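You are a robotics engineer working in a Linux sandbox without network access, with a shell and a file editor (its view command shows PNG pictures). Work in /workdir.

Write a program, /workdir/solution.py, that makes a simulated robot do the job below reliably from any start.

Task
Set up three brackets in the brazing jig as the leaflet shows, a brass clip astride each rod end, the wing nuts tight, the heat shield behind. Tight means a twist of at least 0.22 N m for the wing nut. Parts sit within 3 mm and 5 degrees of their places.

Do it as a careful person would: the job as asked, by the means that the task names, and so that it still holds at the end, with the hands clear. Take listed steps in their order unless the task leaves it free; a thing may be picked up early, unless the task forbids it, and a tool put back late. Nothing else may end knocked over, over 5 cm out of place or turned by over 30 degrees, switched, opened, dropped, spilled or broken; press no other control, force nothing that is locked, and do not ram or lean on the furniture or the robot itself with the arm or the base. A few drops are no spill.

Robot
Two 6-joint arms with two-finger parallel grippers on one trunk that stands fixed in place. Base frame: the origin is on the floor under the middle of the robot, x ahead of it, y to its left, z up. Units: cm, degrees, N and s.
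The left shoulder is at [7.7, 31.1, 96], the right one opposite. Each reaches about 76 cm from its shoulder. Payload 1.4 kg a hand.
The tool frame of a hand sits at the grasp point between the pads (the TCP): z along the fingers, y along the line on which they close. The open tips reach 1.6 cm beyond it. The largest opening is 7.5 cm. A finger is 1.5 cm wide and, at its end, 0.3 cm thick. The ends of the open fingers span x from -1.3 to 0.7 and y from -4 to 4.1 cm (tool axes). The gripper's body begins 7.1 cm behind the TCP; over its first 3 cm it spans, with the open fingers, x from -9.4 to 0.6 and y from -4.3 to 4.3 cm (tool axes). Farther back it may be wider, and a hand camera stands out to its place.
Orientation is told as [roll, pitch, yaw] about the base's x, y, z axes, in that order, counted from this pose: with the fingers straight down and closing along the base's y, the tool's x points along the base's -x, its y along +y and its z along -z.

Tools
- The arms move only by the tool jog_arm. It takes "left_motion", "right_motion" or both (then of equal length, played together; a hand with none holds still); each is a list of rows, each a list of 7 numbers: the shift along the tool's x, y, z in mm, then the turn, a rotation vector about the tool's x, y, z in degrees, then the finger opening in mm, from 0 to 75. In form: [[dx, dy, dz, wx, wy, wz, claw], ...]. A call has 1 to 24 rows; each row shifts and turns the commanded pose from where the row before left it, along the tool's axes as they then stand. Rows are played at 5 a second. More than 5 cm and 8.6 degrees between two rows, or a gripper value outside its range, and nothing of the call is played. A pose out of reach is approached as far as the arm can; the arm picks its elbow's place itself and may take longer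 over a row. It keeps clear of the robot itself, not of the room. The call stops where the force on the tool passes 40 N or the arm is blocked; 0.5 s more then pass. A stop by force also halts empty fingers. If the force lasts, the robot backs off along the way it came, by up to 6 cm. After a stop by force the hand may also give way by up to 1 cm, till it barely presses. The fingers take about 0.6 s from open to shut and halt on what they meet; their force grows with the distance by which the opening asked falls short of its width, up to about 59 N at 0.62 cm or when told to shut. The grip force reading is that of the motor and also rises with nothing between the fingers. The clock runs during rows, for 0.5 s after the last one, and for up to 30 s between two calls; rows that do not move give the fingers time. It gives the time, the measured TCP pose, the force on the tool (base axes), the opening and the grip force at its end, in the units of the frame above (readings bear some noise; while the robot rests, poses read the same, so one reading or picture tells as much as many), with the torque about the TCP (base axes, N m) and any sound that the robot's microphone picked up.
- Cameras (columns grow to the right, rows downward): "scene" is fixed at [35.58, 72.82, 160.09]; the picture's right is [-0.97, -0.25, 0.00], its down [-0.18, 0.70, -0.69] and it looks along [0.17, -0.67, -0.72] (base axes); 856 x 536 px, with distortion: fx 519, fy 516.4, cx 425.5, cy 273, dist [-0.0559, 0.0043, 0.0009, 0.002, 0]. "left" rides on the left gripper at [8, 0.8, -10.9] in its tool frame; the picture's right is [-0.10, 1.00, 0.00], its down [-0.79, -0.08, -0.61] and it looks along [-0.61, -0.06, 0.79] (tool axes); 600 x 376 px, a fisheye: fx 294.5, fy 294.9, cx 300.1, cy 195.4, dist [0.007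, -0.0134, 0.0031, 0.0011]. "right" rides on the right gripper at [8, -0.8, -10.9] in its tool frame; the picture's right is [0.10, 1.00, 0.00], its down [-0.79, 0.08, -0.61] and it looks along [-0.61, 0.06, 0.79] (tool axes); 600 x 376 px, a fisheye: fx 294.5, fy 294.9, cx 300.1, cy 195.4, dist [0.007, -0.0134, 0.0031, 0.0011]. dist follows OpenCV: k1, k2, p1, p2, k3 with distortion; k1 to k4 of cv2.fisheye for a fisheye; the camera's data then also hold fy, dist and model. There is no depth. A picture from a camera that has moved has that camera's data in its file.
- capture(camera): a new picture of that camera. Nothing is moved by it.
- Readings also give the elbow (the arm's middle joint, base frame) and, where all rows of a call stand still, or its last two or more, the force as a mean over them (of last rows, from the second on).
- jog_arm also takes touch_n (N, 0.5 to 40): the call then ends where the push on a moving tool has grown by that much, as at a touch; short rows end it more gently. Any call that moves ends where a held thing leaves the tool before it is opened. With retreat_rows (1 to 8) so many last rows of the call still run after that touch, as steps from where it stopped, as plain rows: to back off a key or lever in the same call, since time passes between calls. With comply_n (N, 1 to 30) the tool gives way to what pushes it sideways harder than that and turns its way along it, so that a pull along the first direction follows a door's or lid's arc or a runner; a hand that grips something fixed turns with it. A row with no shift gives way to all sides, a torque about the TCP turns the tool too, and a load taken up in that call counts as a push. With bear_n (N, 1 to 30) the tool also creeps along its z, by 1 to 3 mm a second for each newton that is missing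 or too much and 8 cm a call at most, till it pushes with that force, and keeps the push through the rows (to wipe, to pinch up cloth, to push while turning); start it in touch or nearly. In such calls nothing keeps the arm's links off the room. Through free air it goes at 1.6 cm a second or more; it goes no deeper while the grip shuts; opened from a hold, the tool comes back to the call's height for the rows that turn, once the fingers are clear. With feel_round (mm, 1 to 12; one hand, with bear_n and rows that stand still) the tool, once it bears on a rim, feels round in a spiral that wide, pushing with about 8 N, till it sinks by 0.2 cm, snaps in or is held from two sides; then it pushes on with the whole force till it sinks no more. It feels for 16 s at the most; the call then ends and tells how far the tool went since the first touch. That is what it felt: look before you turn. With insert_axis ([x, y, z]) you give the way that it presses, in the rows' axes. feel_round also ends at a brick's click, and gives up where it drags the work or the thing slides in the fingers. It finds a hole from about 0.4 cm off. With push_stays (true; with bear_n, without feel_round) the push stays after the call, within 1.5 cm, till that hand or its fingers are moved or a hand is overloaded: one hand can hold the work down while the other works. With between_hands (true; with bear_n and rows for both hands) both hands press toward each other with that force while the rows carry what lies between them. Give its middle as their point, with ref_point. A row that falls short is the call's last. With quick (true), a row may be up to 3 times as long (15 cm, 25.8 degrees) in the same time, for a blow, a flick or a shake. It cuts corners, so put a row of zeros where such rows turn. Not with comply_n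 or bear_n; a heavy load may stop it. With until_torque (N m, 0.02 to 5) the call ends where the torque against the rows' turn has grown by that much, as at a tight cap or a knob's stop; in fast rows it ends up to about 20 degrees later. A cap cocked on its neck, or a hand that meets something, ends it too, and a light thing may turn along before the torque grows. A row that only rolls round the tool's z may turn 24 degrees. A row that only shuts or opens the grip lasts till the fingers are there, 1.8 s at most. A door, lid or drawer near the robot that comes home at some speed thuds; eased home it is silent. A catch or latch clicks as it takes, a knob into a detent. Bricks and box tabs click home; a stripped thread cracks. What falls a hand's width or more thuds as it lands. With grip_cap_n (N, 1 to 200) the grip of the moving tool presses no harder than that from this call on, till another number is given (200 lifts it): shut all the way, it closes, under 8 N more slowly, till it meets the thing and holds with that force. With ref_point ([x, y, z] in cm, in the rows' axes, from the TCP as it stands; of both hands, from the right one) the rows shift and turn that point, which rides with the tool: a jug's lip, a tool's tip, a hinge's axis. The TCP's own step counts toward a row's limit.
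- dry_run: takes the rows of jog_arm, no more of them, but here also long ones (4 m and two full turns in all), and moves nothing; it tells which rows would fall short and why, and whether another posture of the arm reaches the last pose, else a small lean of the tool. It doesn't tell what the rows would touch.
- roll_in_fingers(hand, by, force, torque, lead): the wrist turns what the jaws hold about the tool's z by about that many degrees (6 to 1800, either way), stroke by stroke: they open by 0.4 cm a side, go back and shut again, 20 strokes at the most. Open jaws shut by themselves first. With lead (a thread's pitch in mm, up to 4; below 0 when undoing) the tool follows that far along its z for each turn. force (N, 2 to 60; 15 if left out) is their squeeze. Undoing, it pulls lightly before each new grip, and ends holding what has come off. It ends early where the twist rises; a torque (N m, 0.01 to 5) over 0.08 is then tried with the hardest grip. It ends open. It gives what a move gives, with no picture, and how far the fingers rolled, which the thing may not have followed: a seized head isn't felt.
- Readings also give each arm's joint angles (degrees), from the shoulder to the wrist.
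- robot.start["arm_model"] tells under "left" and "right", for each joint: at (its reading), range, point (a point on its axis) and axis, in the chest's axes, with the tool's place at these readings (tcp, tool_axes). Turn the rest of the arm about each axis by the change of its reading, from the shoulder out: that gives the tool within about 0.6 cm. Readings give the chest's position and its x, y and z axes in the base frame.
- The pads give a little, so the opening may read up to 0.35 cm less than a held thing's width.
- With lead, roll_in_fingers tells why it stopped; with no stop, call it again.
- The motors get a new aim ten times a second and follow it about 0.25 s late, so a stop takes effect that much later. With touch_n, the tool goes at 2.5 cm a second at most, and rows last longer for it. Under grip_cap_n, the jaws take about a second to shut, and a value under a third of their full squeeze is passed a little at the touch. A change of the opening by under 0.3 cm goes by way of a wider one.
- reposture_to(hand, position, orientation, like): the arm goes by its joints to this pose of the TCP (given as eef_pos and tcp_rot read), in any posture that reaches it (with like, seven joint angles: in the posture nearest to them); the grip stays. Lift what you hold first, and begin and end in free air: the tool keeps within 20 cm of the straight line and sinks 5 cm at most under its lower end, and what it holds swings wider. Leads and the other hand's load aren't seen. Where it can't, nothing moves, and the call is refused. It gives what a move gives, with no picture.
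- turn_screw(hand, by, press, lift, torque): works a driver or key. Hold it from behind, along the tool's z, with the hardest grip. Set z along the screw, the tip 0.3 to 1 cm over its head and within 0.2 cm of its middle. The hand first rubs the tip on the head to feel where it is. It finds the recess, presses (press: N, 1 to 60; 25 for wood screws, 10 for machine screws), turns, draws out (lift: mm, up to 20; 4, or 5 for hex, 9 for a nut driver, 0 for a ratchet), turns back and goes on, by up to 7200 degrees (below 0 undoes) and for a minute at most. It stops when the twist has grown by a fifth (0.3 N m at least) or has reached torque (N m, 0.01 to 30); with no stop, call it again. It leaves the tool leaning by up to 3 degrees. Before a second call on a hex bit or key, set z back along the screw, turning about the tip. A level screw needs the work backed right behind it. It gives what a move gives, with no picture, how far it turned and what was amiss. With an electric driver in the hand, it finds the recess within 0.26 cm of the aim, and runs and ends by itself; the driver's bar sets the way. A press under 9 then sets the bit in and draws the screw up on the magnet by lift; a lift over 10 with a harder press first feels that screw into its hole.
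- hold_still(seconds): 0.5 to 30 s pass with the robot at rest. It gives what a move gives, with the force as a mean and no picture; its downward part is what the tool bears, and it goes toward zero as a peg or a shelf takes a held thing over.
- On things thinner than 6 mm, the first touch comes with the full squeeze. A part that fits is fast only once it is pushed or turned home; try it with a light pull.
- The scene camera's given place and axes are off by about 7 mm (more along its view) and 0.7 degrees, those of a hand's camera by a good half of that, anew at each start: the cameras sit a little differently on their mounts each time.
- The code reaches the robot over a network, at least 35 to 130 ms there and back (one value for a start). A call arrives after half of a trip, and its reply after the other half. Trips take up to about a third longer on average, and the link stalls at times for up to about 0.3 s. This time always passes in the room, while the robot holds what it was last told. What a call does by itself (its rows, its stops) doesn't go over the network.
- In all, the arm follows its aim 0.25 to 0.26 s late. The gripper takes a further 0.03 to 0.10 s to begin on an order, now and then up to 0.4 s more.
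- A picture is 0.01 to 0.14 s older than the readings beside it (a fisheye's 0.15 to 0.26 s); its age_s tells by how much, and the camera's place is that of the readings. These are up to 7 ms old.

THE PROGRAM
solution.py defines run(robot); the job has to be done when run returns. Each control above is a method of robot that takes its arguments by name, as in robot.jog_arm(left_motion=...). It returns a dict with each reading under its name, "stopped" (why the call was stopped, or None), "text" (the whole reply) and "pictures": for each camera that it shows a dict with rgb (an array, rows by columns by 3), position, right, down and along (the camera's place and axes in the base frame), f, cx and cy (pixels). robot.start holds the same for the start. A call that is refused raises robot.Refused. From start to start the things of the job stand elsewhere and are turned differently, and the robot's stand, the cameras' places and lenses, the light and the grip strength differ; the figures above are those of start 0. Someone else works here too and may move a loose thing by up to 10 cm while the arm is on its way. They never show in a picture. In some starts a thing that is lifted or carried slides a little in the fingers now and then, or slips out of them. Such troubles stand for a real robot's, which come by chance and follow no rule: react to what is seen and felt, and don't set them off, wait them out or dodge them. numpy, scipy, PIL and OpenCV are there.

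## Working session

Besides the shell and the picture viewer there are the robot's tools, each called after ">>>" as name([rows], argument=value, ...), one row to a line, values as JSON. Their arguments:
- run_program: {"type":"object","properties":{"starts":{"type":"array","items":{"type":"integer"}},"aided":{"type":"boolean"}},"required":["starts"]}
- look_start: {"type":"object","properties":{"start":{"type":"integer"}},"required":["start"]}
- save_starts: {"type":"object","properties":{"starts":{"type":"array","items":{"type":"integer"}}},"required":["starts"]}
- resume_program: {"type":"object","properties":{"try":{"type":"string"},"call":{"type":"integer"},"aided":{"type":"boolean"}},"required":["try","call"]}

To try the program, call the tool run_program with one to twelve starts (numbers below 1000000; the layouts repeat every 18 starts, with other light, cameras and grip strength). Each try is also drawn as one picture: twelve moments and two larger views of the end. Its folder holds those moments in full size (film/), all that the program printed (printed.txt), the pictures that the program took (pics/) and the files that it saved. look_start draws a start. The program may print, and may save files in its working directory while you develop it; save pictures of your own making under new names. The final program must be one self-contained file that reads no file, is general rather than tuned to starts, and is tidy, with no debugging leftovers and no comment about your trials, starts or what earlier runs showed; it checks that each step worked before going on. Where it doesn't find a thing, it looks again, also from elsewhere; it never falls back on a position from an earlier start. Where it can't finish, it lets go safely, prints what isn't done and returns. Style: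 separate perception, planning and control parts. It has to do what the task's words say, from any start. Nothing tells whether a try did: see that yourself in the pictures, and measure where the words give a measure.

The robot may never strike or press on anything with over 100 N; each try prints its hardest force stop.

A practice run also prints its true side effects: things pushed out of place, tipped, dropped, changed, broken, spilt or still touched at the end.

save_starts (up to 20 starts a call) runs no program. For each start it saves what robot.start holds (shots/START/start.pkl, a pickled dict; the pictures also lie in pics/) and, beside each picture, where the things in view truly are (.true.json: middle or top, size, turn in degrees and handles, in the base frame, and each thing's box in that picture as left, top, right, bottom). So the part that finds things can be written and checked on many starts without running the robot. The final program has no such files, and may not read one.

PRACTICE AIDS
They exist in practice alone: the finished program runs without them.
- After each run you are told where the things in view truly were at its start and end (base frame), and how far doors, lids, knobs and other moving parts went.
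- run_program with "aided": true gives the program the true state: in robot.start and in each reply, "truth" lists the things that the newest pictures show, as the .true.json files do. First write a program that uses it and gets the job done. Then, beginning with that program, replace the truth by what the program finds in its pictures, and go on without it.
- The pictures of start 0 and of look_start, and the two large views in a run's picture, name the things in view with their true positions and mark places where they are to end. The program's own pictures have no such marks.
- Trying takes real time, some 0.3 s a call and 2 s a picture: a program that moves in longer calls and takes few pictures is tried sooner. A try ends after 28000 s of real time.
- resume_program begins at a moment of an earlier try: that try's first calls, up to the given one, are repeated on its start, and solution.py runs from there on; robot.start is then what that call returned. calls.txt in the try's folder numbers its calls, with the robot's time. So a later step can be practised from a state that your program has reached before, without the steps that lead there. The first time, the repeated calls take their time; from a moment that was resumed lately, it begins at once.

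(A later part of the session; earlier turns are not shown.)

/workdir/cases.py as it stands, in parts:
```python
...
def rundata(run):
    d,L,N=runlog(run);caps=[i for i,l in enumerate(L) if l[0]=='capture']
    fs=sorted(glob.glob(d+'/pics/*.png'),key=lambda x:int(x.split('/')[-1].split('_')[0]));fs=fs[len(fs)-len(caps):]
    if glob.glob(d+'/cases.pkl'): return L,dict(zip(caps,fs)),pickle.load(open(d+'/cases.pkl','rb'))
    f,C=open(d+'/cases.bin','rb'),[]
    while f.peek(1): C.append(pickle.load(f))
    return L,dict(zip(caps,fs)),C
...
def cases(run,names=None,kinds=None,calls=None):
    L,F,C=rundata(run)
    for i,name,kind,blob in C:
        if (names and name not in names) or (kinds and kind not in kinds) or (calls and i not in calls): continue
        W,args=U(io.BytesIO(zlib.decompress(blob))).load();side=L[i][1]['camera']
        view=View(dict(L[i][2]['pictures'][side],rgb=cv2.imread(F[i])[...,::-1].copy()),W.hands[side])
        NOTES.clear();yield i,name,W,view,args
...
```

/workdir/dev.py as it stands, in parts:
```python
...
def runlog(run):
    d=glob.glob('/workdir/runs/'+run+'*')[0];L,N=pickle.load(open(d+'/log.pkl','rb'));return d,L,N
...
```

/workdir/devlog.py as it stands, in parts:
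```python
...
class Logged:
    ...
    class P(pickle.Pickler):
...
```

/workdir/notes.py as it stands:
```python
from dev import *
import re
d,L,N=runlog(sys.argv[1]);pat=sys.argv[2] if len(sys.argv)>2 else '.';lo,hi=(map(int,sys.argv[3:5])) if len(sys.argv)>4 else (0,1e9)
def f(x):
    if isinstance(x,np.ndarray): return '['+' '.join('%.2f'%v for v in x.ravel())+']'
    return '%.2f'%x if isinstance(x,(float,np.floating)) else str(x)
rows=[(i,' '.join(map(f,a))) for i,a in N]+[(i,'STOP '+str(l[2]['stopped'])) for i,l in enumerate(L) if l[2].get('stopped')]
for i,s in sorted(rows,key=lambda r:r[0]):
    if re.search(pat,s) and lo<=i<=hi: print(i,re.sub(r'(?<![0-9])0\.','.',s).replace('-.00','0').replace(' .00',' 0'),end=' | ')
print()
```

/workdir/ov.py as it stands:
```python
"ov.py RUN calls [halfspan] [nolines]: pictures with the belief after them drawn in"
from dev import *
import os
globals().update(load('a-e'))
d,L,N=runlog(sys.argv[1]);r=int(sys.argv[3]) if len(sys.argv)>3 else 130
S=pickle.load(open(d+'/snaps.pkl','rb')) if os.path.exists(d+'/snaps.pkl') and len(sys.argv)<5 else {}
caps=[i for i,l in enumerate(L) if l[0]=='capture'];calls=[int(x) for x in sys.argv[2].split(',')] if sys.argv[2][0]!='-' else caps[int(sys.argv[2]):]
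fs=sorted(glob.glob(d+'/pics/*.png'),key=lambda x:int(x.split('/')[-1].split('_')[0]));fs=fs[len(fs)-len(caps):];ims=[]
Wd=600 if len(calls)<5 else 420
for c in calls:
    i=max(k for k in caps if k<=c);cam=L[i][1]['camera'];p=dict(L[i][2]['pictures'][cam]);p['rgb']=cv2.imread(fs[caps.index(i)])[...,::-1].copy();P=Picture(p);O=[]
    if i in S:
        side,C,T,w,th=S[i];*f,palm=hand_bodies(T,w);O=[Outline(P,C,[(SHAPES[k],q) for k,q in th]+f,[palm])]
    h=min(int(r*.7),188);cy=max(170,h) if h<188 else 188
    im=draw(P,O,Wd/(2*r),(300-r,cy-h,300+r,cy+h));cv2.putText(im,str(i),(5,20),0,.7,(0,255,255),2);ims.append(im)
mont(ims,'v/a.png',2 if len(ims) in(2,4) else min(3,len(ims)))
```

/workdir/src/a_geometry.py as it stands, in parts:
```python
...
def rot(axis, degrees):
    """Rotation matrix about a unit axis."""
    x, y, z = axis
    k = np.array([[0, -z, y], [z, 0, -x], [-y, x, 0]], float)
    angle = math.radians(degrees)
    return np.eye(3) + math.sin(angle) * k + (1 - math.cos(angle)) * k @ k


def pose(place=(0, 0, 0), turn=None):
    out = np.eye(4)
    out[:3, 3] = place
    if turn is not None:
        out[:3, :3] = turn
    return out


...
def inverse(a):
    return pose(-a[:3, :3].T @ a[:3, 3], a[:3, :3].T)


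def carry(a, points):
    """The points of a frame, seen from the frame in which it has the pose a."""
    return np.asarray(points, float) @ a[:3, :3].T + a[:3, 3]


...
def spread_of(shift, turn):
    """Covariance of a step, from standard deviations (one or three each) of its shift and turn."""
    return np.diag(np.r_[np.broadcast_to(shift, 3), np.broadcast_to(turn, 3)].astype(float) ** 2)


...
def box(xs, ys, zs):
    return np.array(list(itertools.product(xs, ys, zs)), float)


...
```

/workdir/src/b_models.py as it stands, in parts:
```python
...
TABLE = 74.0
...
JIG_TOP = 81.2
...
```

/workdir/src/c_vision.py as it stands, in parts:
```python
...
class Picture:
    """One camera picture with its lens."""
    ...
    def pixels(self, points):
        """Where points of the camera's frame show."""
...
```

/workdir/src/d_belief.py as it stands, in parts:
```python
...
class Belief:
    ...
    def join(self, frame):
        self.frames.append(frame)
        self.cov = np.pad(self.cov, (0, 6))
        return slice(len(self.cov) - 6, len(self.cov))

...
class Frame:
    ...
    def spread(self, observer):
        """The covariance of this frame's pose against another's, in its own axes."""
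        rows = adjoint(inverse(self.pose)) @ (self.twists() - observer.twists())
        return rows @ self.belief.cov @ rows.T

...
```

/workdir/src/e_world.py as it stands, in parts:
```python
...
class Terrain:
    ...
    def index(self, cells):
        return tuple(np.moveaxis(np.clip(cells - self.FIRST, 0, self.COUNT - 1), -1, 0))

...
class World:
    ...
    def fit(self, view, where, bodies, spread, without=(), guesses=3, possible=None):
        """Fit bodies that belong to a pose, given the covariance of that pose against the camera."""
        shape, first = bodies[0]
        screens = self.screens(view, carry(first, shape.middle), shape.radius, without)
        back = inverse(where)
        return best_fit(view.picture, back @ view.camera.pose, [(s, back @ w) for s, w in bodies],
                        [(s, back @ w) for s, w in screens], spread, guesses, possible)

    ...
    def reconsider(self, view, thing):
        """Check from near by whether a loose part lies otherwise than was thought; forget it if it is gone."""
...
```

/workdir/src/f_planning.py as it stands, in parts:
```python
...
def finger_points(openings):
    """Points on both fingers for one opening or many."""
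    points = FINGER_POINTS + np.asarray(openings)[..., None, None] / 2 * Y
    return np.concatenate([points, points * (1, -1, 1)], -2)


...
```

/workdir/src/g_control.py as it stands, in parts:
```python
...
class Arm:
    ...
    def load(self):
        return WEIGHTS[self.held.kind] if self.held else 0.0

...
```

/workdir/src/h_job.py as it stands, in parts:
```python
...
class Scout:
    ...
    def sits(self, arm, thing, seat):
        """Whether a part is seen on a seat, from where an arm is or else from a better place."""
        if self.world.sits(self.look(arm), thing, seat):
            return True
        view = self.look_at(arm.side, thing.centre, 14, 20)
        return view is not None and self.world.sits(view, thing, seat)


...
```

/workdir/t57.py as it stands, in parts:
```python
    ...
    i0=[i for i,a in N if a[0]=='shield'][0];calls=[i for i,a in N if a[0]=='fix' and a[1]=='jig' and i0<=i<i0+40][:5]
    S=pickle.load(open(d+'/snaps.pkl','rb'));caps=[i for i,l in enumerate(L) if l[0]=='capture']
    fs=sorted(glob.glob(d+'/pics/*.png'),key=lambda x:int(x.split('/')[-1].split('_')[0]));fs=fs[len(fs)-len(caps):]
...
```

View /workdir/v/a.png

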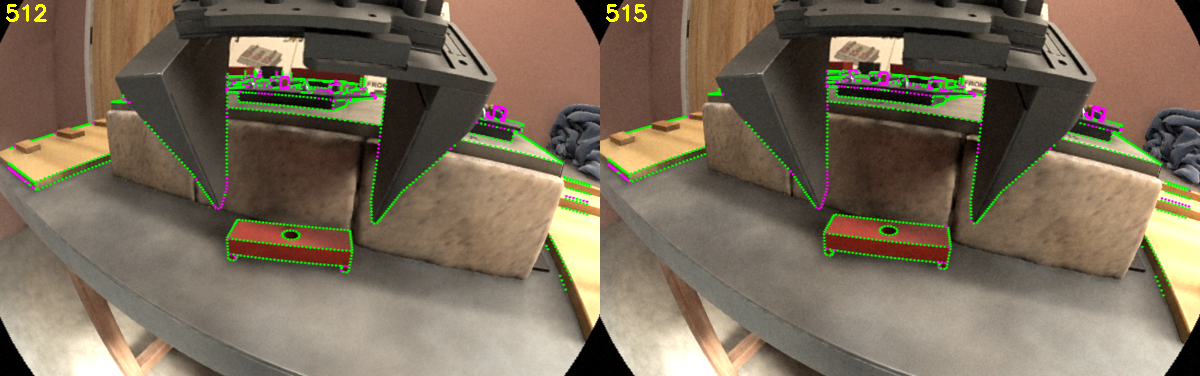

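```bash
cd /workdir && cat > t58.py <<'E'
from cases import *
run,i=sys.argv[1],int(sys.argv[2]);d,L,N=runlog(run)
S=pickle.load(open(d+'/snaps.pkl','rb'));caps=[k for k,l in enumerate(L) if l[0]=='capture']
fs=sorted(glob.glob(d+'/pics/*.png'),key=lambda x:int(x.split('/')[-1].split('_')[0]));fs=fs[len(fs)-len(caps):]
side,C,T,w,th=S[i];P=Picture(dict(L[i][2]['pictures'][side],rgb=cv2.imread(fs[caps.index(i)])[...,::-1].copy()))
J=[q for k,q in th if k=='jig'][0];print(J[:3,3])
im=cv2.resize(np.clip(P.rgb[...,::-1],0,255).astype(np.uint8),None,fx=2,fy=2,interpolation=cv2.INTER_CUBIC)
for x,c in ((-11.1,(0,255,0)),(-12.1,(255,0,255))):
  for z in (TABLE-JIG_TOP,-.8):
    for p in P.pixels(carry(inverse(C)@J,box((x,),np.arange(-17.5,17.6,.5),(z,)))): cv2.circle(im,(int(2*p[0]),int(2*p[1])),1,c,-1)
cv2.imwrite('v/a.png',np.rot90(im,2))
F=carry(inverse(J)@T,finger_points(w));F=F[F[:,2]<0];print(F[F[:,0].argmax()])
E
python3 t58.py 039_start206 515; python3 notes.py 039_start208 '^(leg|trouble|grip|other|STOP|amiss)' 300 830 | cut -c1-4000
```

```text
[50.6  -5.53 81.23]
[-11.77  -6.56  -0.34]
300 grip clip 1.00 .97 27.90 [-.27 0 .15 -.20 -.13 .08] | 322 leg clip 0 right 8.71 [43.45 20.08 75.52] 41.09 1.00 | 334 grip clip 1.00 .93 34.70 [.12 -.03 .04 -.01 -.36 .28] | 357 trouble a clip does not sit right | 357 leg clip 0 right 10.48 [55.98 -19.41 82.63] 20.01 1.00 | 369 grip clip 1.00 .96 27.80 [-.07 .04 .05 .19 -.28 .11] | 387 leg clip 1 left 15.17 [56.71 19.22 75.31] 14.94 1.00 | 392 other clip .80 .83 155.95 | 399 grip clip 1.00 .96 23.80 [-.26 -.11 .19 .25 -.03 .12] | 416 leg clip 1 right 8.71 [43.61 19.90 75.40] 40.63 1.00 | 429 grip clip 1.00 .96 25.30 [.04 .02 .12 -.02 -1.12 .47] | 452 trouble a clip does not sit right | 452 leg clip 1 right 10.48 [56.16 -14.57 82.63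] 19.98 1.00 | 462 grip clip 1.00 .96 25.40 [.13 -.01 .12 .25 -.04 -.04] | 486 trouble a clip does not sit right | 486 leg clip 1 right 10.48 [55.93 -14.56 82.64] 19.99 1.00 | 496 grip clip 1.00 .95 34.10 [.05 .07 .16 .16 -.06 .09] | 524 other clip .83 .84 170.18 | 524 leg clip 2 left 8.83 [41.75 18.95 75.34] 50.00 1.00 | 533 grip clip 1.00 .97 23.40 [-.14 0 .01 .03 -.58 -.24] | 552 leg clip 3 left 8.71 [41.75 23.75 75.32] 39.98 1.00 | 555 other clip .84 .88 2.41 | 561 grip clip 1.00 .96 23.90 [-.12 .06 .13 0 -.66 .85] | 590 other clip .25 .49 179.99 | 599 other clip .30 .51 179.91 | 605 other clip .07 .15 125.29 | 646 other clip .28 .48 179.99 | 652 other clip .69 .70 15.06 | 655 other clip 0 .77 4.94 | 677 other clip .56 .04 167.31 | 680 other clip .71 .74 13.46 | 698 amiss ['clip'] | 703 other clip .78 .56 8.73 | 706 other clip .78 .70 9.80 | 715 other clip .25 .46 179.99 | 724 other clip .30 .48 179.91 | 749 other clip .78 .60 30.91 | 752 other clip .03 .08 145.80 | 774 other clip .29 .48 179.99 | 799 other clip .03 .04 169.20 | 802 other clip .69 .01 172.63 | 805 other clip .72 .71 7.63 | 808 other clip .05 .03 172.62 | 811 other clip .78 .02 93.05 | 826 amiss [] | 826 leg strap 2 right 6.34 [56.87 -42.90 75.60] 30.35 6.38 | 
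```

View /workdir/v/a.png

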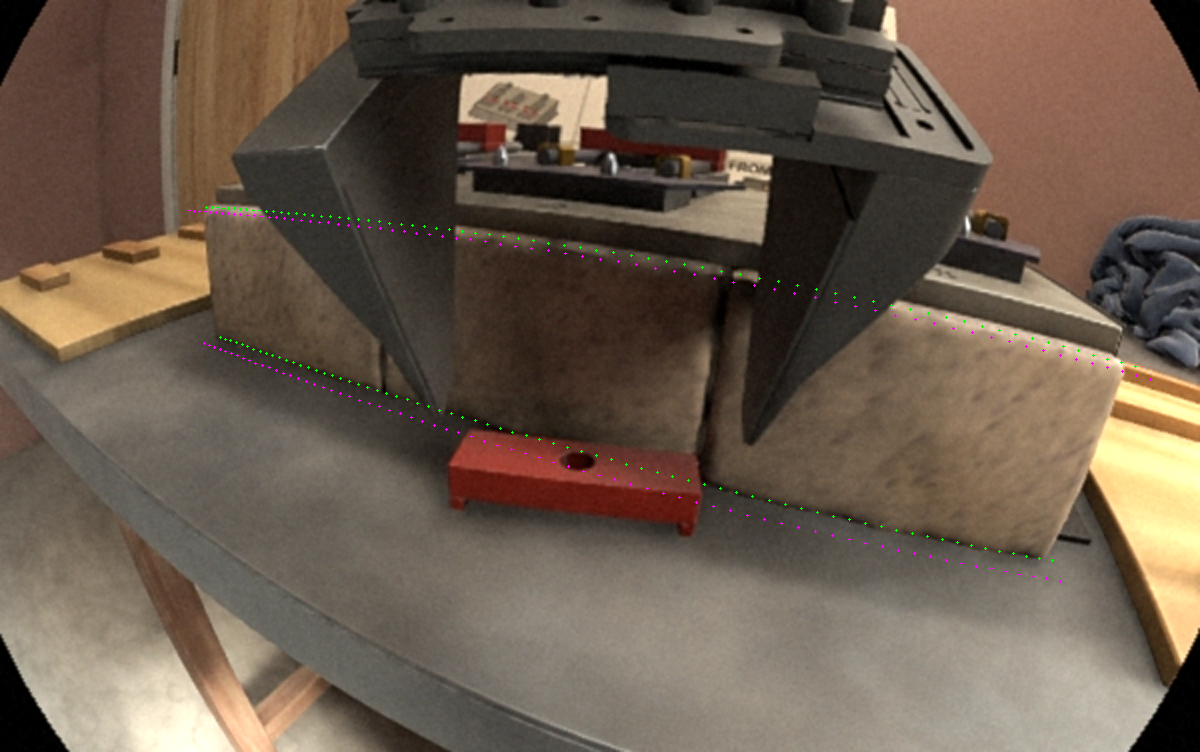

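```bash
cd /workdir && python3 - <<'E'
import pickle,numpy as np
np.set_printoptions(precision=1,suppress=True,linewidth=200)
S=pickle.load(open('/workdir/runs/039_start208/snaps.pkl','rb'));last=None
for i in sorted(S):
    if i<700:
        side,C,T,w,th=S[i];c=[(q[:3,3],int(np.degrees(np.arccos(min(1,q[2,2]))))) for k,q in th if k=='clip']
        if len(c)!=last or i in(129,524,590): print(i,side,*c)
        last=len(c)
E
python3 ov.py 039_start208 30,33,36,555,590,652 200
```

```text
5 left
33 left (array([66. , 24.1, 74.9]), 0) (array([66. , 19.3, 74.9]), 0)
129 left (array([56.6, 24. , 74.9]), 0) (array([56.7, 19.2, 74.9]), 0)
521 left (array([ 55.7, -19.4,  82.2]), 0) (array([ 55.5, -14.6,  82.2]), 0) (array([41.7, 23.7, 74.9]), 0) (array([41.7, 18.9, 74.9]), 0)
524 left (array([ 55.7, -19.4,  82.2]), 0) (array([ 55.5, -14.6,  82.2]), 0) (array([41.7, 23.8, 74.9]), 0) (array([41.8, 18.9, 74.9]), 0)
587 left (array([ 55.7, -19.4,  82.2]), 0) (array([ 55.5, -14.6,  82.2]), 0) (array([55.7, -3.2, 82.2]), 1) (array([55.8, -7.9, 82.2]), 0) (array([49.5, 19. , 74.9]), 0)
590 left (array([ 55.7, -19.4,  82.2]), 0) (array([ 55.5, -14.6,  82.2]), 0) (array([55.7, -3.2, 82.2]), 1) (array([55.8, -7.9, 82.2]), 0)
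596 left (array([ 55.7, -19.4,  82.2]), 0) (array([ 55.5, -14.6,  82.2]), 0) (array([55.7, -3.2, 82.2]), 1) (array([55.8, -7.9, 82.2]), 0) (array([49.5, 19.1, 74.9]), 0)
599 left (array([ 55.7, -19.4,  82.2]), 0) (array([ 55.5, -14.6,  82.2]), 0) (array([55.7, -3.2, 82.2]), 1) (array([55.8, -7.9, 82.2]), 0)
602 left (array([ 55.7, -19.4,  82.2]), 0) (array([ 55.5, -14.6,  82.2]), 0) (array([55.7, -3.2, 82.2]), 1) (array([55.8, -7.9, 82.2]), 0) (array([70.9, 12.5, 80.1]), 48)
605 left (array([ 55.7, -19.4,  82.2]), 0) (array([ 55.5, -14.6,  82.2]), 0) (array([55.7, -3.2, 82.2]), 1) (array([55.8, -7.9, 82.2]), 0)
643 left (array([ 55.7, -19.4,  82.2]), 0) (array([ 55.6, -14.6,  82.2]), 0) (array([55.7, -3.2, 82.2]), 1) (array([55.8, -7.9, 82.2]), 0) (array([49.5, 19.1, 74.9]), 0)
646 left (array([ 55.7, -19.4,  82.2]), 0) (array([ 55.6, -14.6,  82.2]), 0) (array([55.7, -3.2, 82.2]), 1) (array([55.8, -7.9, 82.2]), 0)
649 left (array([ 55.7, -19.4,  82.2]), 0) (array([ 55.6, -14.6,  82.2]), 0) (array([55.7, -3.2, 82.2]), 1) (array([55.8, -7.9, 82.2]), 0) (array([81.4, 21.5, 74.5]), 90)
```

View /workdir/v/a.png

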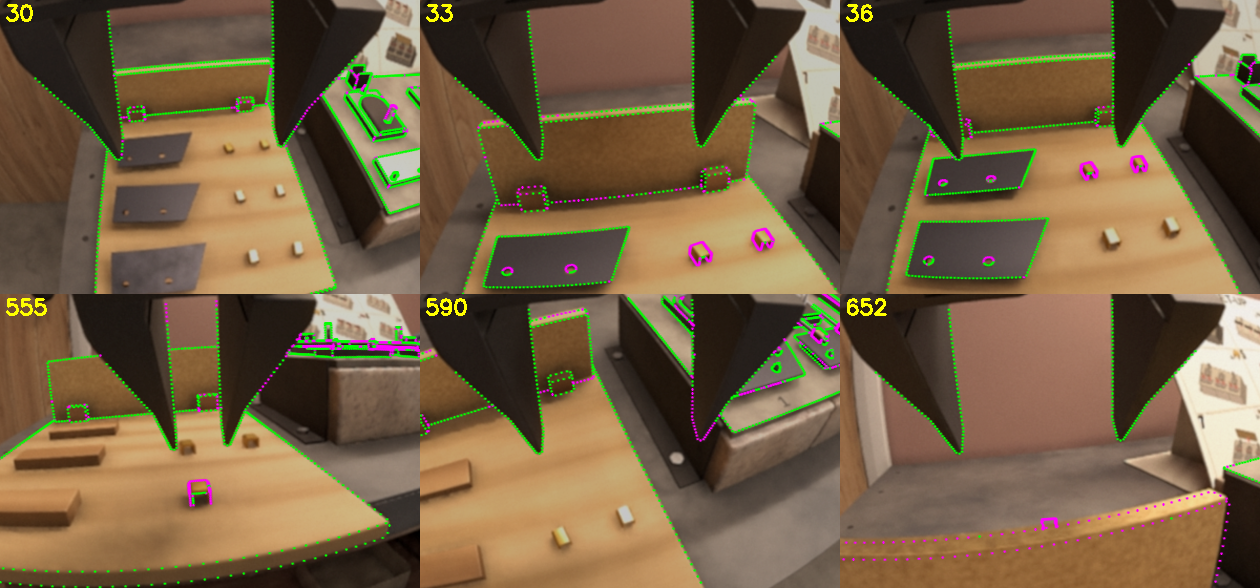

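```bash
cd /workdir && cat > t59.py <<'E'
import pickle,glob,sys,numpy as np
np.set_printoptions(precision=2,suppress=True,linewidth=200)
for d in sorted(glob.glob('runs/'+sys.argv[1]+'*')):
    L,N=pickle.load(open(d+'/log.pkl','rb'));S=pickle.load(open(d+'/snaps.pkl','rb'));rows=[]
    legs=[k for k,(i,a) in enumerate(N) if a[0]=='leg']+[len(N)]
    for a,b in zip(legs,legs[1:]):
        if N[a][1][1]!='clip': continue
        seg=N[a:b];side=seg[0][1][3]
        held=[(i,x) for i,x in seg if x[0]=='held'];down=[(i,x) for i,x in seg if x[0]=='down'];sits=[(i,x) for i,x in seg if x[0]=='sits']
        if not(down and sits): continue
        def clipx(i,near):
            th=S[i][4];J=[q for k,q in th if k=='jig'][0];C=min((q for k,q in th if k=='clip'),key=lambda q:np.linalg.norm(q[:3,3]-near));return C[0,3]-J[0,3]+5
        i,j=down[-1][0],sits[0][0]
        if j>i+8: continue
        T=S[i][2];p=lambda k:np.array(L[k][2][side+'_eef_pos'])
        rel=[k for k in range(i+1,j) if L[k][0]=='jog_arm']
        h0,h1=held[0][1][3],held[-1][1][3]
        print(d[-3:],i,side[0],'tilt %2.0f az %4.0f'%(np.degrees(np.arccos(-T[2,2])),np.degrees(np.arctan2(-T[0,1],T[1,1])+np.pi/2)%180-90),'down %5.2f sits %5.2f'%(clipx(i,T[:3,3]),clipx(j,T[:3,3])),'z %.2f'%down[-1][1][1][2],'drift',(h1-h0)[[0,2]],'m %.2f'%held[-1][1][2],'rel',(p(rel[-2])-p(i-1))[[0,2]],len(rel),'w',seg[0][1][7])
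E
python3 t59.py 039
```

```text
200 272 r tilt 50 az    0 down -0.32 sits -0.09 z 0.05 drift [-0.06 -0.1 ] m 0.64 rel [-0.01 -0.03] 2 w 1.0
200 301 l tilt 41 az    0 down  0.06 sits  0.02 z 0.01 drift [ 0.01 -0.01] m 0.65 rel [-0.04 -0.03] 2 w 1.0
200 329 l tilt 22 az    0 down -0.03 sits -0.06 z 0.03 drift [0.02 0.  ] m 0.83 rel [ 0.25 -0.02] 2 w 1.0
200 356 l tilt 21 az    1 down -0.03 sits  0.02 z 0.04 drift [0.01 0.03] m 0.74 rel [ 0.01 -0.04] 2 w 1.0
200 384 l tilt 15 az    0 down -0.01 sits  0.13 z 0.03 drift [ 0.   -0.02] m 0.83 rel [0.07 0.11] 3 w 1.0
200 413 l tilt 16 az    0 down -0.02 sits  0.05 z 0.07 drift [ 0.02 -0.  ] m 0.84 rel [ 0.07 -0.15] 2 w 1.0
201 254 r tilt 59 az   -0 down  0.08 sits  0.06 z 0.04 drift [0.05 0.13] m 0.74 rel [-0.06 -0.08] 2 w 1.0
201 306 l tilt 49 az   -1 down  0.06 sits  0.22 z 0.05 drift [-0.09 -0.05] m 0.72 rel [0.02 0.09] 2 w 1.0
201 335 l tilt 37 az    1 down  0.16 sits  0.28 z 0.08 drift [ 0.   -0.01] m 0.79 rel [0.05 0.1 ] 2 w 1.0
201 367 r tilt 16 az    0 down -0.03 sits -0.01 z 0.02 drift [0.02 0.  ] m 0.85 rel [ 0.   -0.07] 2 w 1.0
201 397 l tilt 27 az    1 down  0.11 sits  0.30 z 0.13 drift [ 0.01 -0.08] m 0.86 rel [0.07 0.14] 2 w 1.0
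201 429 r tilt 16 az   -0 down -0.01 sits  0.05 z 0.04 drift [ 0.01 -0.  ] m 0.83 rel [ 0.04 -0.14] 2 w 1.0
201 461 l tilt 22 az    1 down  0.00 sits  0.28 z 0.18 drift [0. 0.] m 0.80 rel [0.08 0.23] 3 w 1.0
201 495 l tilt 24 az    0 down -0.03 sits  0.03 z 0.08 drift [-0.02  0.03] m 0.78 rel [ 0.05 -0.04] 2 w 1.0
201 533 l tilt 21 az    0 down -0.17 sits -0.21 z -0.03 drift [0.06 0.05] m 0.86 rel [-0.01  0.04] 2 w 1.0
203 452 r tilt 63 az   -1 down  0.35 sits -0.03 z 0.09 drift [-0.04 -0.08] m 0.68 rel [0.02 0.04] 2 w 1.0
203 511 r tilt 47 az   -0 down  0.04 sits  0.15 z 0.04 drift [-0.13 -0.02] m 0.84 rel [-0.01  0.05] 2 w 1.0
203 546 l tilt 50 az    2 down -0.02 sits -0.05 z 0.04 drift [-0.09 -0.02] m 0.55 rel [0.05 0.12] 2 w 1.0
203 573 l tilt 40 az    1 down  0.02 sits  0.22 z 0.04 drift [-0. -0.] m 0.76 rel [0.05 0.07] 3 w 1.0
203 603 l tilt 38 az    1 down  0.12 sits  0.38 z 0.12 drift [ 0.02 -0.01] m 0.75 rel [0.09 0.08] 2 w 1.0
203 637 l tilt 31 az    0 down -0.11 sits -0.02 z 0.05 drift [-0.   -0.04] m 0.72 rel [0.02 0.01] 2 w 1.0
203 699 l tilt 26 az    1 down  0.14 sits  0.50 z 0.14 drift [ 0.03 -0.01] m 0.75 rel [-0.05  0.05] 2 w 1.0
203 732 l tilt 26 az    1 down  0.06 sits  0.14 z 0.03 drift [ 0.04 -0.01] m 0.81 rel [0.04 0.06] 2 w 1.0
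203 773 r tilt 16 az   -0 down -0.01 sits -0.01 z -0.01 drift [0.01 0.01] m 0.84 rel [ 0.04 -0.01] 2 w 1.0
204 284 l tilt 46 az    0 down  0.18 sits  0.26 z 0.06 drift [-0.   -0.01] m 0.82 rel [ 0.   -0.02] 2 w 1.0
204 319 r tilt 16 az    1 down -0.04 sits -0.04 z 0.02 drift [0.   0.01] m 0.85 rel [0.01 0.06] 2 w 1.0
204 356 l tilt 32 az    1 down -0.04 sits  0.24 z 0.19 drift [-0.06 -0.02] m 0.85 rel [0.1  0.17] 3 w 1.0
204 386 l tilt 23 az    1 down -0.04 sits -0.11 z -0.04 drift [0.03 0.03] m 0.71 rel [-0.02  0.05] 2 w 1.0
204 415 l tilt 16 az    0 down  0.05 sits  0.10 z 0.07 drift [-0.02 -0.01] m 0.90 rel [-0.04 -0.05] 2 w 1.0
204 442 l tilt 16 az    0 down  0.07 sits  0.13 z 0.04 drift [ 0.01 -0.  ] m 0.88 rel [ 0.03 -0.02] 2 w 1.0
204 481 l tilt 20 az    0 down  0.00 sits  0.03 z 0.10 drift [0.03 0.03] m 0.85 rel [ 0.05 -0.05] 2 w 1.0
204 527 r tilt 24 az   -1 down  0.15 sits  0.24 z 0.06 drift [0.01 0.01] m 0.78 rel [0.07 0.1 ] 2 w 1.0
204 572 r tilt 22 az   -0 down  0.08 sits  0.09 z 0.05 drift [0.02 0.01] m 0.86 rel [0.01 0.04] 2 w 1.0
206 243 r tilt 57 az   -1 down  0.13 sits  0.27 z 0.04 drift [ 0.12 -0.22] m 0.72 rel [0.   0.02] 2 w 1.0
206 273 r tilt 15 az   -0 down  0.01 sits -0.04 z -0.01 drift [0.01 0.01] m 0.87 rel [0.01 0.05] 3 w 1.0
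206 303 l tilt 57 az    1 down  0.00 sits  0.05 z 0.01 drift [-0.  0.] m 0.74 rel [-0.02 -0.08] 2 w 1.0
206 329 l tilt 36 az    0 down  0.02 sits  0.11 z 0.08 drift [ 0.01 -0.02] m 0.82 rel [-0.01 -0.07] 2 w 1.0
206 356 l tilt 26 az    0 down  0.09 sits  0.21 z 0.06 drift [-0.01 -0.02] m 0.86 rel [ 0.13 -0.05] 2 w 1.0
206 383 l tilt 16 az    0 down  0.00 sits  0.13 z 0.12 drift [-0.   -0.01] m 0.82 rel [ 0.   -0.09] 2 w 1.0
206 416 l tilt 16 az    0 down  0.01 sits  0.06 z 0.04 drift [ 0.02 -0.01] m 0.83 rel [ 0.07 -0.02] 2 w 1.0
207 267 r tilt 21 az    0 down  0.06 sits  0.14 z 0.06 drift [0.02 0.03] m 0.75 rel [ 0.01 -0.11] 2 w 1.0
207 307 l tilt 58 az   -1 down -0.07 sits -0.13 z -0.01 drift [0.17 0.05] m 0.67 rel [0.01 0.25] 3 w 1.0
207 337 l tilt 35 az    1 down  0.14 sits  0.19 z 0.02 drift [0.04 0.01] m 0.87 rel [0.21 0.17] 2 w 1.0
207 366 l tilt 24 az    0 down  0.07 sits  0.12 z 0.08 drift [0. 0.] m 0.90 rel [ 0.09 -0.09] 2 w 1.0
207 396 l tilt 17 az    0 down  0.04 sits  0.07 z 0.05 drift [ 0.01 -0.01] m 0.88 rel [ 0.05 -0.09] 2 w 1.0
207 423 l tilt 19 az    0 down  0.04 sits  0.09 z 0.05 drift [0.07 0.04] m 0.87 rel [ 0.03 -0.23] 2 w 1.0
208 350 r tilt 41 az   -0 down  0.12 sits  0.31 z 0.08 drift [-0.04 -0.02] m 0.76 rel [ 0.02 -0.03] 2 w 1.0
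208 383 r tilt 22 az    0 down  0.01 sits  0.09 z 0.04 drift [ 0.02 -0.  ] m 0.88 rel [ 0.05 -0.01] 2 w 1.0
208 445 r tilt 42 az   -1 down  0.29 sits  0.49 z 0.11 drift [-0.06 -0.02] m 0.70 rel [0.06 0.  ] 2 w 1.0
208 478 r tilt 21 az   -0 down  0.16 sits  0.31 z 0.03 drift [ 0.01 -0.  ] m 0.76 rel [0.09 0.06] 3 w 1.0
208 511 r tilt 21 az   -0 down -0.08 sits -0.08 z 0.00 drift [0.03 0.01] m 0.88 rel [0.   0.06] 3 w 1.0
208 548 l tilt 62 az   -0 down  0.03 sits  0.16 z 0.10 drift [-0.05 -0.09] m 0.57 rel [0.03 0.06] 2 w 1.0
208 577 l tilt 45 az   -0 down  0.05 sits  0.05 z 0.03 drift [ 0.01 -0.  ] m 0.58 rel [0.11 0.04] 2 w 1.0
209 265 l tilt 56 az    1 down  0.08 sits  0.16 z 0.01 drift [-0. -0.] m 0.73 rel [0.16 0.12] 2 w 1.0
209 292 l tilt 45 az    0 down -0.01 sits  0.15 z 0.04 drift [0.03 0.  ] m 0.83 rel [0.09 0.  ] 2 w 1.0
209 320 l tilt 31 az    0 down  0.00 sits  0.02 z -0.00 drift [ 0.01 -0.03] m 0.88 rel [0.13 0.  ] 2 w 1.0
209 347 l tilt 26 az    0 down  0.03 sits  0.06 z -0.00 drift [ 0.   -0.01] m 0.92 rel [-0.01 -0.07] 2 w 1.0
209 375 l tilt 17 az    0 down  0.03 sits  0.06 z 0.06 drift [ 0.02 -0.  ] m 0.91 rel [ 0.01 -0.03] 2 w 1.0
209 402 l tilt 16 az    0 down -0.01 sits  0.04 z 0.04 drift [-0.   -0.01] m 0.86 rel [ 0.02 -0.11] 2 w 1.0
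```

```bash
cd /workdir && python3 notes.py 039_start203 '^(leg|trouble|grip|held|other|wider|down|sits|miss)' 121 300 | cut -c1-3500; python3 notes.py 039_start203 '^(leg|trouble|grip|held|other|wider|down|sits|miss)' 640 690 | cut -c1-1500;python3 notes.py 039_start200 '^(leg|trouble|grip|other|wider)' 520 545 | cut -c1-1500; python3 notes.py 039_start201 '^(leg|trouble|grip|other|wider)' 210 240 | cut -c1-800;python3 notes.py 039_start206 '^(leg|trouble|grip|other|wider)' 385 400 | cut -c1-800
```

```text
121 leg sheet 1 left 10.34 [49.22 35.83 75.89] 50.19 4.82 | 133 grip sheet 4.82 4.72 29.10 [-.02 -.28 .22 -15.72 -.17 -12.28] | 136 wider sheet .43 .55 [-.01 .11 .04 -4.64 .12 -.13] | 136 held sheet .55 [-1.31 -.01 2.86 -100.13 -100.25 42.28] | 139 wider sheet .41 .83 [-.01 .20 -.28 9.11 1.36 .30] | 139 held sheet .83 [-.99 -.03 2.94 -94.26 -93.25 47.57] | 142 held sheet .87 [-1.16 -.03 3.20 -94.11 -93.24 47.53] | 142 miss [.01 -.37 1.55] [.28 .70 -.01] | 148 held sheet .69 [-1.19 -.02 3.24 -94.20 -93.12 47.62] | 148 down [-.02 -.17 .56 -.18 .03 .28] | 151 held sheet .89 [-1.21 -.02 3.27 -94.29 -93.03 47.62] | 154 held sheet .76 [-1.23 -.02 3.30 -94.50 -92.76 47.80] | 154 miss [.13 -.08 2.28] [-.35 -.47 .20] | 164 held sheet None [-1.23 -.02 3.31 -94.50 -92.76 47.81] | 164 down [-.14 -.28 .43 -2.56 -1.43 -.73] | 169 sits sheet [-.18 -.40 .59 -2.77 -1.56 -.97] | 172 sits sheet [-.15 -.67 .35 .19 5.33 -.04] | 172 trouble a sheet does not sit right | 172 leg sheet 1 right 6.90 [54.24 -6.36 82.43] 45.45 4.82 | 177 wider sheet .31 .60 [.26 -.72 .33 -1.63 4.01 -5.71] | 177 other sheet .60 .69 8.64 | 177 trouble a sheet lies otherwise than it seemed | 177 leg sheet 1 right 8.56 [54.58 -7.21 82.59] 47.08 4.82 | 187 grip sheet 4.82 4.76 29.10 [.18 -.09 .21 6.87 -3.51 6.83]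 | 190 held sheet .66 [.23 0 1.07 97.39 -97.43 -45.72] | 193 held sheet .73 [.22 0 1.08 97.32 -97.31 -45.91] | 196 wider sheet .74 .90 [.04 .57 -.05 .21 -.38 -1.10] | 196 held sheet .90 [-.08 -.03 1.53 98.41 -96.97 -46.61] | 196 miss [.11 .54 1.68] [.08 -.78 -.90] | 199 held sheet .91 [-.10 -.03 1.55 98.49 -96.90 -46.64] | 199 miss [-.15 .13 1.70] [-.32 -.35 .46] | 208 held sheet .90 [-.10 -.03 1.56 98.55 -96.91 -46.60] | 208 down [-.01 -.01 .04 -.11 .15 .57] | 212 leg sheet 1 left 7.57 [54.38 5.81 82.11] 50.03 4.82 | 222 wider sheet .54 .84 [-.07 -.15 .12 .49 -.16 -.46] | 225 grip sheet 4.82 4.76 29.60 [.08 -.02 .08 -.10 -.72 .06] | 228 held sheet .85 [-1.68 0 3.49 -96.64 -96.68 46.49] | 231 held sheet .86 [-1.69 0 3.51 -96.62 -96.69 46.57] | 234 held sheet .86 [-1.70 -.01 3.53 -96.61 -96.68 46.61] | 234 miss [.00 -.14 1.78] [.13 .10 -.10] | 250 held sheet .78 [-1.63 -.01 3.56 -95.79 -95.91 47.50] | 250 down [-.02 -.19 .28 -2.29 .12 -.67] | 255 sits sheet [-.02 0 .01 .05 .06 -.53] | 255 leg sheet 2 left 8.85 [57.31 36.09 75.87] 40.00 4.82 | 264 grip sheet 4.82 4.72 29.10 [.05 -.13 .17 -6.69 .01 -7.87] | 267 wider sheet .63 .79 [0 -.52 .06 -1.51 .29 .87] | 267 held sheet .79 [1.09 -.01 .19 -105.80 -104.24 36.74] | 278 trouble a sheet is held awkwardly | 278 leg sheet 2 left 7.23 [57.13 35.64 75.91] 34.85 4.82 | 287 grip sheet 4.82 4.72 29.80 [.04 .31 .09 -.67 0 .22] | 290 held sheet .90 [.12 0 1.25 -107.05 -107.19 33.86] | 293 held sheet .87 [.10 0 1.25 -107.14 -107.37 33.72] | 296 held sheet .78 [.10 0 1.25 -107.13 -107.41 33.72] | 296 miss [.03 -.03 2.10] [-.06 -.36 .31] | 
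641 sits clip [-.01 .04 0 -.30 -.04 -.23] | 641 leg clip 5 left 8.52 [57.07 21.90 75.30] 25.24 1.00 | 644 other clip .68 .78 7.37 | 650 grip clip 1.00 .96 36.50 [-.29 -.03 .08 -.41 .11 -.72] | 653 wider clip .45 .83 [.02 .01 .26 .23 4.80 -.58] | 653 held clip .83 [.50 .01 1.46 .59 -150.50 .05] | 656 held clip .81 [.48 .02 1.48 .64 -150.35 -.02] | 659 held clip .84 [.49 .02 1.48 .73 -149.74 -.10] | 659 miss [.10 .19 .81] [.11 .62 .30] | 667 held clip .81 [.49 .02 1.49 .78 -150.19 -.01] | 667 down [.19 -.01 .15 .24 -.48 .37] | 672 trouble a clip is held awkwardly | 672 leg clip 5 left 8.52 [57.27 21.92 75.47] 26.45 1.00 | 681 grip clip 1.00 .96 36.30 [.01 -.01 0 -.08 .31 -.05] | 684 held clip .67 [.26 .01 1.84 .01 -155.10 .08] | 687 held clip .70 [.27 .01 1.83 .02 -154.84 .07] | 690 held clip .76 [.28 .01 1.82 .05 -154.74 .08] | 690 miss [.14 .35 1.13] [.15 .16 .47] | 
523 leg strap 2 right 7.73 [26.18 -35.25 74.68] 7.48 6.38 | 526 wider strap .44 .59 [-.27 .09 .28 -1.25 11.93 1.20] | 526 other strap .59 .50 179.31 | 526 trouble a strap lies otherwise than it seemed | 526 leg strap 2 left 8.78 [26.50 -35.37 74.78] 50.18 2.00 | 532 wider strap .30 .60 [-.08 .42 .28 2.02 9.85 -.42] | 532 trouble a strap lies otherwise than it seemed | 532 leg strap 2 right 13.17 [26.67 -35.80 75.02] 10.01 6.38 | 545 grip strap 6.38 6.37 28.20 [.01 -.07 .04 .39 .02 .17] | 
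218 leg clip 0 left 14.96 [38.96 24.64 75.31] 20.04 1.00 | 223 other clip .04 .08 124.87 | 223 trouble a clip is not where it was seen | 226 leg clip 0 right 12.11 [38.99 19.82 75.31] 54.85 1.00 | 232 other clip .79 .79 174.17 | 235 wider clip .64 .83 [.05 0 -.02 -.27 -1.82 3.67] | 240 grip clip 1.00 .96 24.90 [.04 .08 -.11 2.46 -1.91 1.86] | 
387 leg clip 5 left 8.47 [52.19 19.54 75.30] 14.95 1.00 | 390 other clip .02 .04 142.32 | 390 trouble a clip is not where it was seen | 393 leg clip 5 left 8.47 [46.90 25.02 75.31] 15.17 1.00 | 396 other clip .76 .79 5.67 | 
```

```bash
cd /workdir && cat > t60.py <<'E'
from cases import *
FL=pose((0,0,1.77),rot(Y,180))
for s in sys.argv[1].split(','):
    out=[]
    for i,name,W,view,args in cases('039_start'+s,('reconsider','follow_widely','sits'),('strap',)):
        th=args[0]
        if name=='reconsider':
            W.reconsider(view,th)
            if th not in W.things: continue
        else: getattr(W,name)(view,*args)
        sp=th.spread(view.camera)+spread_of(.08,1)
        a=W.fit(view,th.pose,[th.body],sp,[th],0);q=th.pose@FL;b=W.fit(view,q,[(th.shape,q)],sp,[th],0)
        if a and b: out.append('%d%s %.2f %+.2f'%(i,name[0],a.merit,b.merit-a.merit))
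    print(s,' | '.join(out[:34]))
E
python3 t60.py 201,200,208,207
```

```text
201 554r 0.93 -0.20 | 557r 0.93 -0.20 | 564f 0.90 -0.16 | 572r 0.88 +0.02 | 575r 0.80 +0.11 | 578r 0.82 +0.09 | 586f 0.77 +0.13 | 590f 0.79 +0.09 | 593f 0.78 +0.12 | 600f 0.79 +0.11 | 605s 0.77 +0.16 | 609r 0.92 -0.20 | 612r 0.91 -0.19 | 619f 0.93 -0.19 | 623f 0.90 -0.14 | 626f 0.90 -0.17 | 633f 0.89 -0.18 | 637s 0.93 -0.23 | 650r 0.92 -0.25 | 653r 0.91 -0.34 | 663f 0.62 -0.03 | 682r 0.95 -0.34 | 685r 0.93 -0.35 | 688r 0.95 -0.29 | 696f 0.89 -0.35 | 699f 0.88 -0.43 | 702f 0.86 -0.35 | 710f 0.64 -0.08 | 715r 0.91 -0.23 | 718r 0.90 -0.30 | 721r 0.90 -0.23 | 730f 0.92 -0.36 | 733f 0.84 -0.43 | 736f 0.81 -0.39
200 434r 0.92 -0.19 | 437r 0.91 -0.18 | 445f 0.92 -0.20 | 449f 0.91 -0.19 | 452f 0.89 -0.17 | 462f 0.85 -0.20 | 467s 0.90 -0.22 | 480r 0.88 -0.23 | 483r 0.88 -0.22 | 490f 0.92 -0.19 | 493f 0.80 -0.15 | 496f 0.81 -0.15 | 503f 0.84 -0.15 | 507s 0.91 -0.21 | 526r 0.89 -0.11 | 532r 0.82 -0.30 | 538r 0.95 -0.16 | 541r 0.96 -0.17 | 548f 0.92 -0.16 | 551f 0.95 -0.17 | 554f 0.97 -0.16 | 562f 0.97 -0.16 | 566r 0.96 -0.17 | 569r 0.88 -0.19 | 572r 0.87 -0.20 | 579f 0.88 -0.18 | 582f 0.91 -0.19 | 585f 0.91 -0.19 | 592f 0.85 -0.20 | 596s 0.90 -0.21 | 998s 0.86 -0.21 | 1001s 0.86 -0.29 | 1006s 0.81 -0.18
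208 829r 0.92 -0.17 | 832r 0.94 -0.19 | 839f 0.91 -0.17 | 842f 0.91 -0.17 | 845f 0.90 -0.17 | 852f 0.89 -0.18 | 857s 0.93 -0.22 | 1070s 0.91 -0.22
207 441r 0.91 -0.18 | 444r 0.91 -0.18 | 451f 0.91 -0.17 | 454f 0.91 -0.17 | 457f 0.89 -0.15 | 465f 0.92 -0.19 | 469s 0.94 -0.22 | 476r 0.92 -0.17 | 479r 0.91 -0.17 | 486f 0.94 -0.20 | 490f 0.85 -0.19 | 493f 0.85 -0.18 | 501f 0.87 -0.17 | 505s 0.93 -0.21 | 518r 0.91 -0.08 | 521r 0.91 -0.11 | 524r 0.87 -0.11 | 532f 0.85 -0.11 | 536f 0.89 -0.13 | 539f 0.89 -0.12 | 543f 0.90 -0.13 | 547r 0.93 -0.14 | 550r 0.90 -0.16 | 553r 0.90 -0.16 | 560f 0.88 -0.15 | 564f 0.91 -0.14 | 567f 0.88 -0.15 | 574f 0.89 -0.16 | 579s 0.90 -0.17 | 952s 0.88 -0.22 | 955s 0.89 -0.27 | 960s 0.86 -0.24
```

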